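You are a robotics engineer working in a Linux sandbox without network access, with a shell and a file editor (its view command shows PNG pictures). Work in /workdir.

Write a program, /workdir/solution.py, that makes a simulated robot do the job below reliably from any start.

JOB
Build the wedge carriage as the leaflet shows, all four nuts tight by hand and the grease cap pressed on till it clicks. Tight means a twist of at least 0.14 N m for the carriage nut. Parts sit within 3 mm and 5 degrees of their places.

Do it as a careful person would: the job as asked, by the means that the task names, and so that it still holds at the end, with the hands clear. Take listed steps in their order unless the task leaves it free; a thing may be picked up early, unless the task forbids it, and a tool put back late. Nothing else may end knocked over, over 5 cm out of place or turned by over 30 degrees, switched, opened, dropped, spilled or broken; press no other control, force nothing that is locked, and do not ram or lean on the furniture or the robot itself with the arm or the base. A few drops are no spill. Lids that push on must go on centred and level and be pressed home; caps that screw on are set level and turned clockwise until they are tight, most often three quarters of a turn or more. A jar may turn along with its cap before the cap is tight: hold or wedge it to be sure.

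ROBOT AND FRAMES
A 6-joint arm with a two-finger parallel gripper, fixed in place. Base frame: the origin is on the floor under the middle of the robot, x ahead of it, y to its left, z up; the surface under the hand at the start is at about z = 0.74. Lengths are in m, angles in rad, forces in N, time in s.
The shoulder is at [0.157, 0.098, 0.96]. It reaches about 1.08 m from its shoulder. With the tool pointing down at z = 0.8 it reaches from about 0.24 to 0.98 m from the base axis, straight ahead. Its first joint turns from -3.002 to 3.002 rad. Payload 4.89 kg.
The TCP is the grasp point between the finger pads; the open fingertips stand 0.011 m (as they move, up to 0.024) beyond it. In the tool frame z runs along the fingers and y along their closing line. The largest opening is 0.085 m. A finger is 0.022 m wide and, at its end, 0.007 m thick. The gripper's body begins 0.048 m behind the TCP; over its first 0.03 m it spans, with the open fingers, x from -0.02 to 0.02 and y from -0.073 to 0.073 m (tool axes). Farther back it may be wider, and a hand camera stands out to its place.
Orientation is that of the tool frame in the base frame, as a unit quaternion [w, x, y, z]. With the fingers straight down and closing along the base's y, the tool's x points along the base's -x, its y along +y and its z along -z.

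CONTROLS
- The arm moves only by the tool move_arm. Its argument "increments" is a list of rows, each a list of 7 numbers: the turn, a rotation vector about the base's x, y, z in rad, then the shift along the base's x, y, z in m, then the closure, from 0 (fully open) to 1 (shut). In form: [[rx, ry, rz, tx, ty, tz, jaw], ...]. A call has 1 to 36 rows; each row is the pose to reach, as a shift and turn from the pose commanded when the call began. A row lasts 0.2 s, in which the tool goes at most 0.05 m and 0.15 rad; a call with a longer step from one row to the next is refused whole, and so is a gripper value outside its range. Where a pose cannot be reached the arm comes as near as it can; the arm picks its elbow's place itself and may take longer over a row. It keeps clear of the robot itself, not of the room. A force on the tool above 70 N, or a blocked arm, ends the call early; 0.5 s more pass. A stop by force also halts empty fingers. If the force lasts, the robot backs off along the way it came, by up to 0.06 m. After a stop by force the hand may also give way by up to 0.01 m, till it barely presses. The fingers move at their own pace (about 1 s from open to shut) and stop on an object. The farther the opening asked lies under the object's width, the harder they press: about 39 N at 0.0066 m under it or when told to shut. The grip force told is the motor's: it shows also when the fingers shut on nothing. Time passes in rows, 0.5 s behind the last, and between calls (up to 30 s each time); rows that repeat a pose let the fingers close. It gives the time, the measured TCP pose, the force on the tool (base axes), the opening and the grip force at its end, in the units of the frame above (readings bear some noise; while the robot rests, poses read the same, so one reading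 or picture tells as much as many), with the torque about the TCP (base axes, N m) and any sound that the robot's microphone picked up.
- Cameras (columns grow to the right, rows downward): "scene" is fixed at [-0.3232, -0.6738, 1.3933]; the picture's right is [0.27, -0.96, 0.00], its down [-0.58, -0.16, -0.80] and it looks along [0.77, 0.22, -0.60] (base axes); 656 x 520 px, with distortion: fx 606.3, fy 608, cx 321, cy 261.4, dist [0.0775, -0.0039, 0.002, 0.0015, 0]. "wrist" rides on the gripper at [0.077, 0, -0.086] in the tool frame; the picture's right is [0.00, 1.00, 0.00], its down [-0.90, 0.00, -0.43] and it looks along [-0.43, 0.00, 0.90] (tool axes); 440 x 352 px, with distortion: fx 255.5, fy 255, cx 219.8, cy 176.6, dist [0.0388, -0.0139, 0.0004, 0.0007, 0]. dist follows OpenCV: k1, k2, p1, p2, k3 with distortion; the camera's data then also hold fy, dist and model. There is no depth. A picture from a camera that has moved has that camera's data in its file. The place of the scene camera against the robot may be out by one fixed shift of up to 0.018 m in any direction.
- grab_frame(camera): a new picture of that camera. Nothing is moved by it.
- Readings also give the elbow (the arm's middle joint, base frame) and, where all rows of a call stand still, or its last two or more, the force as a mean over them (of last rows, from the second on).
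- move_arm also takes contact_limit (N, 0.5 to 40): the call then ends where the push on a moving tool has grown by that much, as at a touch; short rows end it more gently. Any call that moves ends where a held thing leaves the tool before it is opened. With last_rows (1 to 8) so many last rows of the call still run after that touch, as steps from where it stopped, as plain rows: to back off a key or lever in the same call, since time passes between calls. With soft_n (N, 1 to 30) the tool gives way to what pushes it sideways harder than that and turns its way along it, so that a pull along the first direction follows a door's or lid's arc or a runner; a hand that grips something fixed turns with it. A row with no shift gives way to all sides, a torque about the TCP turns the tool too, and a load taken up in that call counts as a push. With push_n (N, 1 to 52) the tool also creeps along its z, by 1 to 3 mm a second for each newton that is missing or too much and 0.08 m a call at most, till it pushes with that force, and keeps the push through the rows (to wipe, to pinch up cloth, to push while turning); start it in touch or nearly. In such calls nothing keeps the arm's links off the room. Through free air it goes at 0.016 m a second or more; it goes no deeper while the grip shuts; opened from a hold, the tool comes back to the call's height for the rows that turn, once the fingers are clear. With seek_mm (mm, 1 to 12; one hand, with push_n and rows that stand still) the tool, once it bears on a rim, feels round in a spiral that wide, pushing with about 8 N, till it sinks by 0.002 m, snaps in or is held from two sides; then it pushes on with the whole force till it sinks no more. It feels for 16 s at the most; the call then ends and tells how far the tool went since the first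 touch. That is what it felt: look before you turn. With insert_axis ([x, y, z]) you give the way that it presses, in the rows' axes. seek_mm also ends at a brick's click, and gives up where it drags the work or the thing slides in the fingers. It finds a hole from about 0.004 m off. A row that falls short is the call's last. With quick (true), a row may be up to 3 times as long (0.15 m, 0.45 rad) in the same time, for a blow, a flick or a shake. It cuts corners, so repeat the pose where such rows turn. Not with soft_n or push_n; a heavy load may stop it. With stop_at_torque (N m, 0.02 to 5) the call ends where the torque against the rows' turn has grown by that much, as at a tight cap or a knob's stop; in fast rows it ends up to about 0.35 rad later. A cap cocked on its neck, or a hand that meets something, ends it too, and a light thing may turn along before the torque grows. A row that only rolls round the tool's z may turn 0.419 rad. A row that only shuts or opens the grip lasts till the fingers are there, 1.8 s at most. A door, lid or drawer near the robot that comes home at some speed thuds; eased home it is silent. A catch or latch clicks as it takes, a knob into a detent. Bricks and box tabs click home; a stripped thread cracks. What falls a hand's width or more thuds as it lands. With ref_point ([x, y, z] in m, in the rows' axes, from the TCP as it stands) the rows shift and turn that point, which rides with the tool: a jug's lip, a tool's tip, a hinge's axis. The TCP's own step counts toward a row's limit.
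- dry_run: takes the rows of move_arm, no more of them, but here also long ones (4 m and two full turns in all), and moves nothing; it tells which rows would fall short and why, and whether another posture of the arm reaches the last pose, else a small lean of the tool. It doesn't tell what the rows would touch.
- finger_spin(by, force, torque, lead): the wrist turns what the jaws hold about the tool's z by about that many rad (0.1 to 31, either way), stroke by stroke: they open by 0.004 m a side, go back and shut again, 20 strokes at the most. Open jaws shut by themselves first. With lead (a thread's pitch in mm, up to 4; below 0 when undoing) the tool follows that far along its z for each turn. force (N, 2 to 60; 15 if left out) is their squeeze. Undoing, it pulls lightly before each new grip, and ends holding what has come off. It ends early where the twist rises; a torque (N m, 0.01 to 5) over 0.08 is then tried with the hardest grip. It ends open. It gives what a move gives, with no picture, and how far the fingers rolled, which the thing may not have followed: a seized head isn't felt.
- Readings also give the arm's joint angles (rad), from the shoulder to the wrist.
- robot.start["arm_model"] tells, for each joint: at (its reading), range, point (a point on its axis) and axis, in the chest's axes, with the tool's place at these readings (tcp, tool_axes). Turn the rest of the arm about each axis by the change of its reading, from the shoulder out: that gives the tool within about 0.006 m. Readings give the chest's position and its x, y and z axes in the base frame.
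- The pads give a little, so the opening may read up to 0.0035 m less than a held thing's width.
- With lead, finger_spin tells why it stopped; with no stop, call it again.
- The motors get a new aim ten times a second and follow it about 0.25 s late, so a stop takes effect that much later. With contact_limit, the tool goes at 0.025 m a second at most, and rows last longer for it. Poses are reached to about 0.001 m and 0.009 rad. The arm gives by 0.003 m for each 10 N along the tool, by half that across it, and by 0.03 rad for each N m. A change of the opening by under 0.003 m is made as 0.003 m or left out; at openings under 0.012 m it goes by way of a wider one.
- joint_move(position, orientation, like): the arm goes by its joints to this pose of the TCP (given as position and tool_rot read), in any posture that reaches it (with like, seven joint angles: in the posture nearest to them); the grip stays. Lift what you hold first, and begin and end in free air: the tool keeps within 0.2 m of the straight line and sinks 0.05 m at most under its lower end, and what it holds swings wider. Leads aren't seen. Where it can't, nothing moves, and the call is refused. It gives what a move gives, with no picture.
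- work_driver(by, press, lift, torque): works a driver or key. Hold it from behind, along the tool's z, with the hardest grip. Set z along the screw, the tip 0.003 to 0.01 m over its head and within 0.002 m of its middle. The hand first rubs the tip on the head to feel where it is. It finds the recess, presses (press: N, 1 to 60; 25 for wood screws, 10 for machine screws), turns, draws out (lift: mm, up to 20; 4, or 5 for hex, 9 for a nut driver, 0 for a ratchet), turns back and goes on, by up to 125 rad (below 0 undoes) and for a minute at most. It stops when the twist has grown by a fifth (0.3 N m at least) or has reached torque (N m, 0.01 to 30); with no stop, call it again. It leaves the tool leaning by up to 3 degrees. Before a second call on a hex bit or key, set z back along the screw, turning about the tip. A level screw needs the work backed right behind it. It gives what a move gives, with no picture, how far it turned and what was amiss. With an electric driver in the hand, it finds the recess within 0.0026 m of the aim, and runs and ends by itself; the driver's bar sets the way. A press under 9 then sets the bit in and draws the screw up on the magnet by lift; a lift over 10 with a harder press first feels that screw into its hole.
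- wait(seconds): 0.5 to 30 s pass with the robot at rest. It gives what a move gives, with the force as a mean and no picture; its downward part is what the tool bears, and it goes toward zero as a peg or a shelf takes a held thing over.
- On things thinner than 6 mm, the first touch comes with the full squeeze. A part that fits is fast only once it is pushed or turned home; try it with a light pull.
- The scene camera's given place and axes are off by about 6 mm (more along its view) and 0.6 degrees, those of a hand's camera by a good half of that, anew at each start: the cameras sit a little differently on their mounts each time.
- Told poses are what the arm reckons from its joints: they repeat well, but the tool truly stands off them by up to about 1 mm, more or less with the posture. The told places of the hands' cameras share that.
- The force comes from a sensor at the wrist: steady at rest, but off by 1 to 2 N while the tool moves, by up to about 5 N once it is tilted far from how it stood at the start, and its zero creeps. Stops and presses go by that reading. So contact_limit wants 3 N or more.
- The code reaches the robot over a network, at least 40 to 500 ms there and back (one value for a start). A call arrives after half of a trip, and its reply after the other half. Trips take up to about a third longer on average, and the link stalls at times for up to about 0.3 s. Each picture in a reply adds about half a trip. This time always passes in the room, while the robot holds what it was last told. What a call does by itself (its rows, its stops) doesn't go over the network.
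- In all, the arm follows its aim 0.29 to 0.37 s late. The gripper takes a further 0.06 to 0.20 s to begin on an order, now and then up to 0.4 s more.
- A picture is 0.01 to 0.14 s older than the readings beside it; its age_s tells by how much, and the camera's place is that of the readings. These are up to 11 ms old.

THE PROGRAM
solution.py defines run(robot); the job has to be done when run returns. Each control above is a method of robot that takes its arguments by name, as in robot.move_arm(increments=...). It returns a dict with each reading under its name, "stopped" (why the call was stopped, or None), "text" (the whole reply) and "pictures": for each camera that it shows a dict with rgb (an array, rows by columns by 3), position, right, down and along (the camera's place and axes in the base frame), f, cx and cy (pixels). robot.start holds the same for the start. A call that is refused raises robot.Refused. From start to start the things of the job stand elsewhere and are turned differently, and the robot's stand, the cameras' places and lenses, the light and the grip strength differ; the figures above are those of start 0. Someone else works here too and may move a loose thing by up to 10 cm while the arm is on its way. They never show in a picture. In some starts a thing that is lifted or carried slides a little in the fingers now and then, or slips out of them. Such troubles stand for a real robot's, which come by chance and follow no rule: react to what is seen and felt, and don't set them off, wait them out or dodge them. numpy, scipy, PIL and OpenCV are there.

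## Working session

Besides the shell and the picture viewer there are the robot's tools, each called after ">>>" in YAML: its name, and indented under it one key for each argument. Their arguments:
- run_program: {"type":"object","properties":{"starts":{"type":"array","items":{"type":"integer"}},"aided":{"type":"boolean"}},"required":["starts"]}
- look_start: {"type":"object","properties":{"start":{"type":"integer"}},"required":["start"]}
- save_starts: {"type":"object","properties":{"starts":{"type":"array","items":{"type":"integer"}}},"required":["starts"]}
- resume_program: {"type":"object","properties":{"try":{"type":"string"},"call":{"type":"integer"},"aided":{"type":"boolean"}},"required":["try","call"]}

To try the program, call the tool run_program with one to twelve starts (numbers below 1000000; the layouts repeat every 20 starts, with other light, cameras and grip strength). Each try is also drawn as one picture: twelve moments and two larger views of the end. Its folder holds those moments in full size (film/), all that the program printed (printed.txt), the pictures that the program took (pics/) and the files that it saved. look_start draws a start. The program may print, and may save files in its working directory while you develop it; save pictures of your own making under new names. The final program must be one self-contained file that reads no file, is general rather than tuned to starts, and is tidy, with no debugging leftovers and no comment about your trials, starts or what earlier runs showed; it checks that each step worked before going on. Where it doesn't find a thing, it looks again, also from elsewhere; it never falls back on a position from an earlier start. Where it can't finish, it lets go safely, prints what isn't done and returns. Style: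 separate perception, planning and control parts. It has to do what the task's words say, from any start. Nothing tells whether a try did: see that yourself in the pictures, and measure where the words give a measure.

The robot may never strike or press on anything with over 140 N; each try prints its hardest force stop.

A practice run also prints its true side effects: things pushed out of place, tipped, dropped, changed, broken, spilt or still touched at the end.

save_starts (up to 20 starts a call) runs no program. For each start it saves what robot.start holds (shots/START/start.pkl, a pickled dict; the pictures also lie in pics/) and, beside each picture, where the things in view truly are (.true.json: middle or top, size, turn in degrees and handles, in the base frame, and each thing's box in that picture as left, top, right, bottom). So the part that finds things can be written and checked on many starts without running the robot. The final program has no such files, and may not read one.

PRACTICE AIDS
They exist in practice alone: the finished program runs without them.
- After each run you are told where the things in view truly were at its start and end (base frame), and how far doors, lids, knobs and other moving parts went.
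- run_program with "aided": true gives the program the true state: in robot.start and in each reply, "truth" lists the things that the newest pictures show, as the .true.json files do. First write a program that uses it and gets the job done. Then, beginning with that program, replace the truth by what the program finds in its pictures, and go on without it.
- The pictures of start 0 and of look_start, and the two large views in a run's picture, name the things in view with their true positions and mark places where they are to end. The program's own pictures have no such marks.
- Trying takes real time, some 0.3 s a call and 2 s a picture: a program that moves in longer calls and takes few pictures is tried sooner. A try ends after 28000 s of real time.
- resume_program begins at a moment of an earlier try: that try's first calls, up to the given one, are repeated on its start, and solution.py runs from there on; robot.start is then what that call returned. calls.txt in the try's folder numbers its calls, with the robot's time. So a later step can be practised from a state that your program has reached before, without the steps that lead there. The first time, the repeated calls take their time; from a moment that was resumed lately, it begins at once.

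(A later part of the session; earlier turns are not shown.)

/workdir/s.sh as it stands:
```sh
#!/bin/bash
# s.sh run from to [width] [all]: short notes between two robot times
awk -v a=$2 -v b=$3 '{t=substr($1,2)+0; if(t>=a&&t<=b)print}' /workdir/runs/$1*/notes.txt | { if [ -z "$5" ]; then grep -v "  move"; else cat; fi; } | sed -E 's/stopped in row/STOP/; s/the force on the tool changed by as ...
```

View /workdir/tmp/a.png

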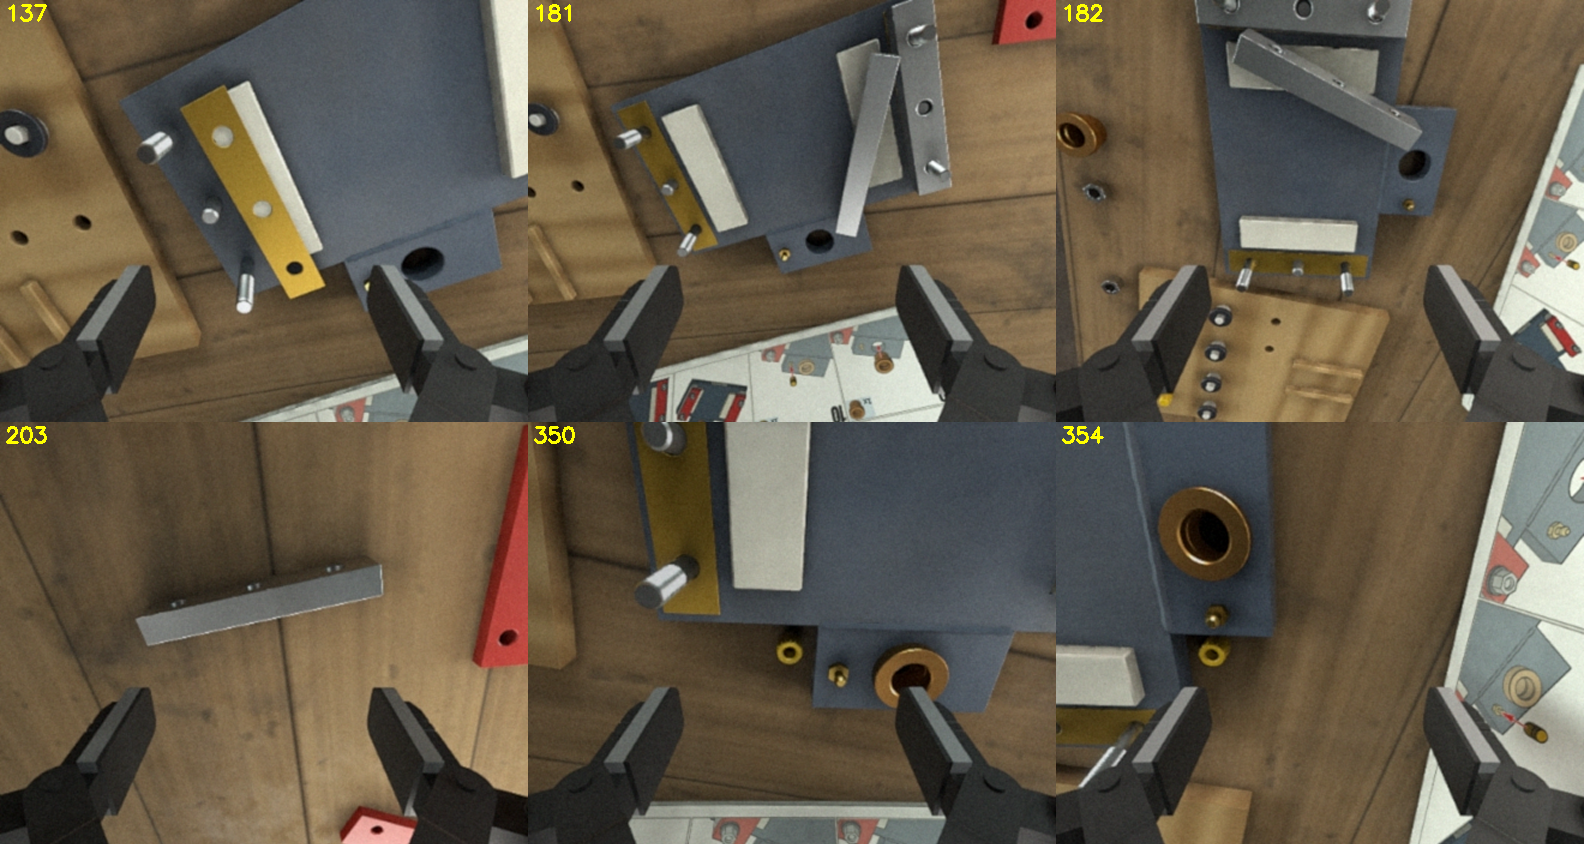

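```bash
cd /workdir && ./s.sh 021_start309 985 1260 180 | grep -v -e slide -e " plate" -e reached -e closed | head -12; echo ...; ./s.sh 021_start309 1260 1769 150| grep -v "^\[[0-9]*s p[0-9]*\] [a-z ]* 0\.[0-9][0-9](" | tail -4; echo ... 319; ./s.sh 021_start319 905 1330 190 | grep -v -e slide -e " plate" -e reached -e closed | head -24
```

```text
[991s p137] picked spacer bar w 0.026 at [ 0.19 0.25 22.7 ] fit [ 0.7 0.1 -1. -0.4 1.3 -1.2] 0.95 229 shift 1.2
[1001s p137] DROP spacer bar 0.97@55(0.5656,-0.4155,0.8460)
[1001s p137] SETBACK the spacer bar has slipped out of the fingers
[1015s p140] search spacer bar 0.19 0.57@44(0.5241,-0.4172,0.7699) 0.50@83(0.4605,-0.3187,0.7519) 0.43@0(0.6043,-0.4131,0.7489) TRUE (0.6680,-0.3600,0.7490)@0 (0.5240,-0.4170,0.770
[1036s p143] search spacer bar 0.08 0.49@42(0.5241,-0.4174,0.7700) TRUE (0.5240,-0.4170,0.7700)@24
[1058s p146] search spacer bar 0.08 TRUE (0.5240,-0.4170,0.7700)@24
[1080s p149] search spacer bar 0.08 0.42@0(0.6040,-0.4132,0.7487) TRUE (0.6680,-0.3600,0.7490)@0 (0.5240,-0.4170,0.7700)@24
[1102s p152] search spacer bar 0.19 TRUE (0.6680,-0.3600,0.7490)@0 (0.5240,-0.4170,0.7700)@24
[1122s p155] search spacer bar 0.19 TRUE (0.6680,-0.3600,0.7490)@0 (0.5240,-0.4170,0.7700)@24
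[1142s p158] search spacer bar 0.19 0.40@89(0.6314,-0.0930,0.7798) TRUE (0.6680,-0.3600,0.7490)@0 (0.5240,-0.4170,0.7700)@24
[1161s p161] search spacer bar 0.08 TRUE 
[1186s p164] search spacer bar 0.19 TRUE (0.6680,-0.3600,0.7490)@0 (0.5240,-0.4170,0.7700)@24
...
[1748s p273] search spacer bar 0.19 TRUE 
[1769s p276] search spacer bar 0.19 TRUE 
[1769s p276] FAILED 7 spacer bar
[1769s p276] SLOT 18 flanged bush real 1857 cpu 346
... 319
[912s p134] picked brass shim w 0.0259 at [-0.07 0.3 19.75] fit [ 0.2 -0.3 0.1 -0. 0.7 -0.5] 0.99 239 shift 0.7
[920s p134] DROP brass shim 0.94@47(0.3136,-0.7795,0.8465)
[920s p134] SETBACK the brass shim has slipped out of the fingers
[932s p137] search brass shim 0.19 0.79@61(0.3073,-0.8324,0.7495) 0.56@68(0.3168,-0.8145,0.7662) 0.55@0(0.3085,-0.8345,0.7408) 0.49@88(0.2386,-0.7586,0.7747) TRUE (0.2500,-0.7660,0.7630)@0 (
[951s p140] search brass shim 0.08 0.59@63(0.3082,-0.8330,0.7476) 0.47@47(0.3187,-0.8183,0.7630) TRUE (0.2500,-0.7660,0.7630)@0 (0.3060,-0.8310,0.7500)@46
[951s p140] rearrange brass shim None ('push', 0.0, (-0.8191520442889919), array([0.0466, 0.0468, 0. ]))
[993s p143] search brass shim 0.08 0.53@19(0.3113,-0.8320,0.7447) 0.46@0(0.2761,-0.8660,0.7408) TRUE (0.2500,-0.7660,0.7630)@0 (0.3100,-0.8330,0.7410)@0
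[1012s p146] search brass shim 0.19 0.72@0(0.3104,-0.8321,0.7408) 0.68@16(0.3109,-0.8321,0.7438) TRUE (0.2500,-0.7660,0.7630)@0 (0.3100,-0.8330,0.7410)@0
[1029s p149] search brass shim 0.08 0.55@19(0.3109,-0.8323,0.7450) 0.41@73(0.3169,-0.8130,0.7661) TRUE (0.2500,-0.7660,0.7630)@0 (0.3100,-0.8330,0.7410)@0
[1045s p152] search brass shim 0.08 0.73@0(0.3102,-0.8322,0.7408) 0.59@19(0.3108,-0.8322,0.7451) 0.42@82(0.2987,-0.8281,0.7667) TRUE (0.2500,-0.7660,0.7630)@0 (0.3100,-0.8330,0.7410)@0
[1045s p152] rearrange brass shim None ('push', 0.0, (-0.9063077870366503), array([0.0254, 0.0255, 0. ]))
[1083s p155] search brass shim 0.08 0.46@82(0.3126,-0.8147,0.7667) TRUE (0.2500,-0.7660,0.7630)@0 (0.3120,-0.8310,0.7410)@0
[1101s p158] search brass shim 0.19 0.52@87(0.3063,-0.8194,0.7648) 0.40@41(0.3122,-0.8295,0.7454) TRUE (0.2500,-0.7660,0.7630)@0 (0.3120,-0.8310,0.7410)@0
[1119s p161] search brass shim 0.08 0.53@19(0.3127,-0.8296,0.7457) 0.48@87(0.3058,-0.8194,0.7662) TRUE (0.2500,-0.7660,0.7630)@0 (0.3120,-0.8310,0.7410)@0
[1134s p164] search brass shim 0.08 0.69@2(0.3124,-0.8302,0.7405) 0.50@82(0.3065,-0.8207,0.7665) TRUE (0.2500,-0.7660,0.7630)@0 (0.3120,-0.8310,0.7410)@0
[1134s p164] rearrange brass shim None None
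[1134s p164] SETBACK the brass shim can't be taken where it lies
[1152s p167] search brass shim 0.08 0.94@0(0.2497,-0.7652,0.7628) TRUE (0.2500,-0.7660,0.7630)@0 (0.3120,-0.8310,0.7410)@0
[1164s p168] picked brass shim w 0.0259 at [ 0.05 -0.16 20.55] fit [-0. -0.3 0.4 -0. -2.4 -0.4] 0.99 238 shift 0.6
[1174s p169] entering [0. 0.] False 39.3 inside 40.0 [-0.2 0.1 -0.6]
[1177s p170] down 12.0 [-0.4 0.2 -0.5]
[1190s p170] touch True 0.3 [-0.5 -0.1 0.8]
[1190s p170] SLOT 5 brass shim real 1258 cpu 170
[1203s p173] search brass shim 0.08 0.50@82(0.3068,-0.8208,0.7661) 0.47@19(0.3127,-0.8299,0.7463) TRUE (0.3120,-0.8310,0.7410)@0
```

```bash
cd /workdir && ./s.sh 021_start319 2790 3000 190 | grep -v -e slide -e " plate" -e reached -e closed | head -14; echo ...;  ./s.sh 021_start319 3460 3620 190 | head -12; echo ... 301; ./s.sh 021_start301 3730 4130 170 | grep -v -e slide -e " plate" -e reached -e closed -e entering -e sought | head -24; echo ... 305; ./s.sh 021_start305 3500 3700 250 all | tail -32 | head -14
```

```text
[2806s p471] search flanged bush 0.06 0.84@0(0.3314,-0.8491,0.7511) TRUE (0.3320,-0.8500,0.7510)@0
[2823s p472] picked flanged bush w 0.0359 at [-0.13 -0.14 24.61] fit [ 0.6 -0.2 -1.6 0. 0. 0. ] 0.87 128 shift 0.9
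[2832s p472] DROP flanged bush 0.84@0(0.3970,-0.5746,0.8240)
[2832s p472] SETBACK the flanged bush has slipped out of the fingers
[2843s p475] search flanged bush 0.19 0.59@180(0.3156,-0.6082,0.7515) 0.47@114(0.3612,-0.7697,0.7708) TRUE (0.3130,-0.6120,0.7510)@180
[2858s p478] search flanged bush 0.06 0.50@168(0.3151,-0.6106,0.7482) TRUE (0.3130,-0.6120,0.7510)@180
[2870s p481] search flanged bush 0.06 TRUE 
[2886s p484] search flanged bush 0.19 0.69@177(0.3137,-0.6123,0.7493) 0.49@78(0.2986,-0.5959,0.7532) TRUE (0.3130,-0.6120,0.7510)@180
[2900s p487] search flanged bush 0.06 0.86@179(0.3130,-0.6117,0.7502) TRUE (0.3130,-0.6120,0.7510)@180
[2900s p487] rearrange flanged bush w36 open44 lean20 roll-0 mid[ 5. 0. 15.] -> lean55 roll0 tilt106 low-1.9 at[ 0.334 -0.603] None
[2930s p487] set down [ 0.1 0. 1.4 0.1 -1.8 -3.8] [ 0.7 -0.4 2.2] 0.86@106(0.3283,-0.5890,0.7597)
[2948s p490] search flanged bush 0.06 0.79@75(0.3396,-0.6022,0.7565) TRUE (0.3400,-0.6030,0.7560)@75
[2948s p490] rearrange flanged bush w36 open50 lean40 roll0 mid[-0. -0. 20.] -> lean35 roll0 tilt0 low-2.2 at[ 0.333 -0.6 ] None
[2975s p490] set down [ 0.3 -0.1 2.8 -1. 0.9 0.6] [ 0. -0.6 -0.8] 0.79@0(0.3287,-0.5898,0.7520)
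...
[3470s p610] DROP grease cap 0.97@52(0.3783,-0.4042,0.8271)
[3470s p610] SETBACK the grease cap has slipped out of the fingers
[3484s p613] search grease cap 0.19 0.89@95(0.3502,-0.4760,0.7643) 0.52@51(0.3795,-0.3954,0.7633) 0.43@45(0.3903,-0.3883,0.7629) TRUE 
[3497s p616] search grease cap 0.06 0.80@65(0.3488,-0.4772,0.7647) TRUE 
[3497s p616] rearrange grease cap w13 open27 lean14 roll14 mid[-7. -0. 23.] -> lean0 roll0 tilt64 low-4.0 at[ 0.262 -0.447] None
[3507s p616] reached [ 0.4 0.2 0.2 0.5 -2.4 -1. ] [-1.1 0.1 -0.5] skims False opening 0.027
[3509s p616] closed 0.0124 of 0.013
[3519s p616] set down [-0.1 0. 3.7 -2.8 0.2 -2.8] [-1.3 0.1 -0.4] 0.80@64(0.2606,-0.4549,0.7489)
[3534s p619] search grease cap 0.06 0.95@89(0.2586,-0.4561,0.7465) TRUE 
[3534s p619] rearrange grease cap w13 open27 lean50 roll0 mid[-4. 0. 23.] -> lean20 roll0 tilt19 low-1.4 at[ 0.262 -0.443] None
[3548s p619] reached [-0.2 0.1 22.1 2.4 -0.7 0. ] [-1.1 0.3 -0.7] skims False opening 0.027
[3548s p619] SETBACK the fingers met something beside the grease cap
... 301
[3734s p473] DROP grease cap 0.96@0(0.3868,-0.5709,0.8185)
[3734s p473] SETBACK the grease cap has slipped out of the fingers
[3747s p476] search grease cap 0.19 0.81@90(0.3536,-0.6058,0.7465) TRUE 
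[3758s p479] search grease cap 0.06 0.78@90(0.3534,-0.6063,0.7465) TRUE 
[3758s p479] rearrange grease cap w13 open27 lean0 roll-0 mid[ 4. 0. 19.] -> lean0 roll0 tilt90 low-0.7 at[ 0.432 -0.649] None
[3784s p479] set down [ 0.3 -0.4 0.3 -4.5 0.3 1.3] [ 0.4 -1. 0.6] 0.78@90(0.4301,-0.6456,0.7464)
[3800s p482] search grease cap 0.06 0.83@88(0.4292,-0.6453,0.7465) TRUE 
[3800s p482] rearrange grease cap w13 open27 lean60 roll0 mid[-7. -0. 21.] -> lean10 roll0 tilt18 low-1.2 at[ 0.424 -0.636] None
[3829s p482] set down [ 0.2 0. 1.7 0. 0.7 -3.7] [0.2 0.7 3.7] 0.83@18(0.4297,-0.6448,0.7486)
[3846s p485] search grease cap 0.06 0.97@0(0.4275,-0.6414,0.7465) TRUE 
[3857s p486] picked grease cap w 0.0127 at [-0.03 -0.2 22.5 ] fit [-0.2 0.2 0.1 0. 0. 0. ] 0.74 39 shift 0.5
[3866s p486] DROP grease cap 0.97@26(0.4034,-0.5295,0.8204)
[3866s p486] SETBACK the grease cap has slipped out of the fingers
[3879s p489] search grease cap 0.19 0.83@69(0.3993,-0.5781,0.7469) 0.55@167(0.3949,-0.5657,0.7581) 0.42@90(0.4008,-0.5632,0.7730) TRUE 
[3892s p492] search grease cap 0.06 0.74@115(0.3992,-0.5758,0.7499) TRUE 
[3892s p492] rearrange grease cap w13 open21 lean27 roll25 mid[ 7. 0. 23.] -> lean0 roll0 tilt90 low-4.0 at[ 0.434 -0.652] None
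[3913s p492] SETBACK the grease cap isn't between the fingers as it should be
[3925s p495] search grease cap 0.06 0.78@90(0.4038,-0.5773,0.7465) TRUE 
[3925s p495] rearrange grease cap w13 open27 lean0 roll0 mid[ 4. 0. 19.] -> lean0 roll0 tilt90 low-0.7 at[ 0.432 -0.649] None
[3952s p495] set down [-0.2 -0.1 0.1 3.7 2.5 -1.4] [ 0.1 -0.4 1.3] 0.78@90(0.4297,-0.6454,0.7465)
[3969s p498] search grease cap 0.06 0.86@90(0.4294,-0.6452,0.7468) TRUE 
[3969s p498] rearrange grease cap w13 open27 lean20 roll-0 mid[-4. 0. 23.] -> lean55 roll0 tilt15 low-0.8 at[ 0.421 -0.66 ] None
[3998s p498] set down [-0.4 -0.4 1.2 0.5 -1.1 -1.2] [-2. 3. 5.7] 0.86@14(0.4296,-0.6454,0.7481)
[4015s p501] search grease cap 0.06 0.91@0(0.4284,-0.6472,0.7465) TRUE 
... 305
[3610s p446] SETBACK row 1 steps farther than a row can; nothing moved
[3612s p446] move 1 {} None F [-1.5 1.4 -2.6] w 0.0353 off [-0. 0. -1.9 -0. 0. -0. ] 
[3613s p446] move 14 {} None F [-1.6 1.1 -2.5] w 0.0353 off [ 3.8 11.1 0.7 -1213.8 139.6 -34.3] ["out of reach, approached as far as the arm can: row 3 (row 3: the arm would meet the robot's body; short by 0.001 m and 0.122 rad)"]
[3614s p446] move 10 {} None F [-1.8 1.4 -2.8] w 0.0353 off [ 3.8 11.1 0.7 -1213.8 139.6 -34.3] ["out of reach, approached as far as the arm can: row 1 (row 1: the arm would meet the robot's body; short by 0.001 m and 0.122 rad)"]
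[3615s p446] move 14 {'contact_limit': 5} None F [-1.8 1.1 -2.6] w 0.0353 off [ 3.8 11.1 64.4 -1213.8 139.6 -34.3] ["out of reach, approached as far as the arm can: row 1 (row 1: the arm would meet the robot's body; short by 0.005 m and 0.087 rad)"]
[3616s p446] move 36 {'contact_limit': 5} None F [-1.9 1.4 -2.9] w 0.0353 off [ 3.5 10.3 70.5 -1120.7 127.2 -30.9] ["out of reach, approached as far as the arm can: row 2 (row 2: the arm would meet the robot's body; short by 0.004 m and 0.07 rad)"]
[3616s p446] SETBACK row 1 steps farther than a row can; nothing moved
[3618s p446] move 1 {} None F [-1.9 1. -2.7] w 0.0353 off [-0. 0. -1.9 -0. 0. -0. ] 
[3619s p446] move 14 {} None F [-1.7 1.3 -2.8] w 0.0353 off [ 3.8 11.1 0.7 -1213.8 139.6 -34.3] ["out of reach, approached as far as the arm can: row 3 (row 3: the arm would meet the robot's body; short by 0.001 m and 0.122 rad)"]
[3620s p446] move 10 {} None F [-1.8 1.2 -2.8] w 0.0353 off [ 3.8 11.1 0.7 -1213.8 139.6 -34.3] ["out of reach, approached as far as the arm can: row 1 (row 1: the arm would meet the robot's body; short by 0.001 m and 0.122 rad)"]
[3621s p446] move 14 {'contact_limit': 5} None F [-1.8 1.5 -2.8] w 0.0353 off [ 3.8 11.1 64.4 -1213.8 139.6 -34.3] ["out of reach, approached as far as the arm can: row 1 (row 1: the arm would meet the robot's body; short by 0.005 m and 0.087 rad)"]
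[3623s p446] move 36 {'contact_limit': 5} None F [-1.7 1.5 -3. ] w 0.0353 off [ 3.5 10.3 70.5 -1120.7 127.2 -30.9] ["out of reach, approached as far as the arm can: row 2 (row 2: the arm would meet the robot's body; short by 0.004 m and 0.07 rad)"]
[3623s p446] SETBACK row 1 steps farther than a row can; nothing moved
[3623s p446] FAILED 19 grease cap
```

```bash
cd /workdir; ls; wc -l src/*; cat build.sh; nproc
```

```text
__pycache__
build.sh
dev.py
exp.py
final.py
k.py
main.py
meas.py
mont.py
n.sh
off.py
pics
res.py
resume.txt
runs
s.sh
shots
solution.py
src
src_v1
start0
tmp
truth.pkl
x1.py
x2.py
x3.py
   377 src/a_parts.py
   439 src/b_see.py
   251 src/c_find.py
   440 src/d_plan.py
   119 src/e_arm.py
   453 src/f_job.py
    97 src/z_dev.py
  2176 total
#!/bin/bash
cd /workdir; cat src/[a-z]_*.py > main.py
cat src/[a-y]_*.py | grep -v '#dev$' > final.py
if [ "$1" = dev ]; then cp main.py solution.py; fi
if [ "$1" = final ]; then cp final.py solution.py; fi
python -m pyflakes final.py 2>/dev/null; python -c "import main, final"
2
```

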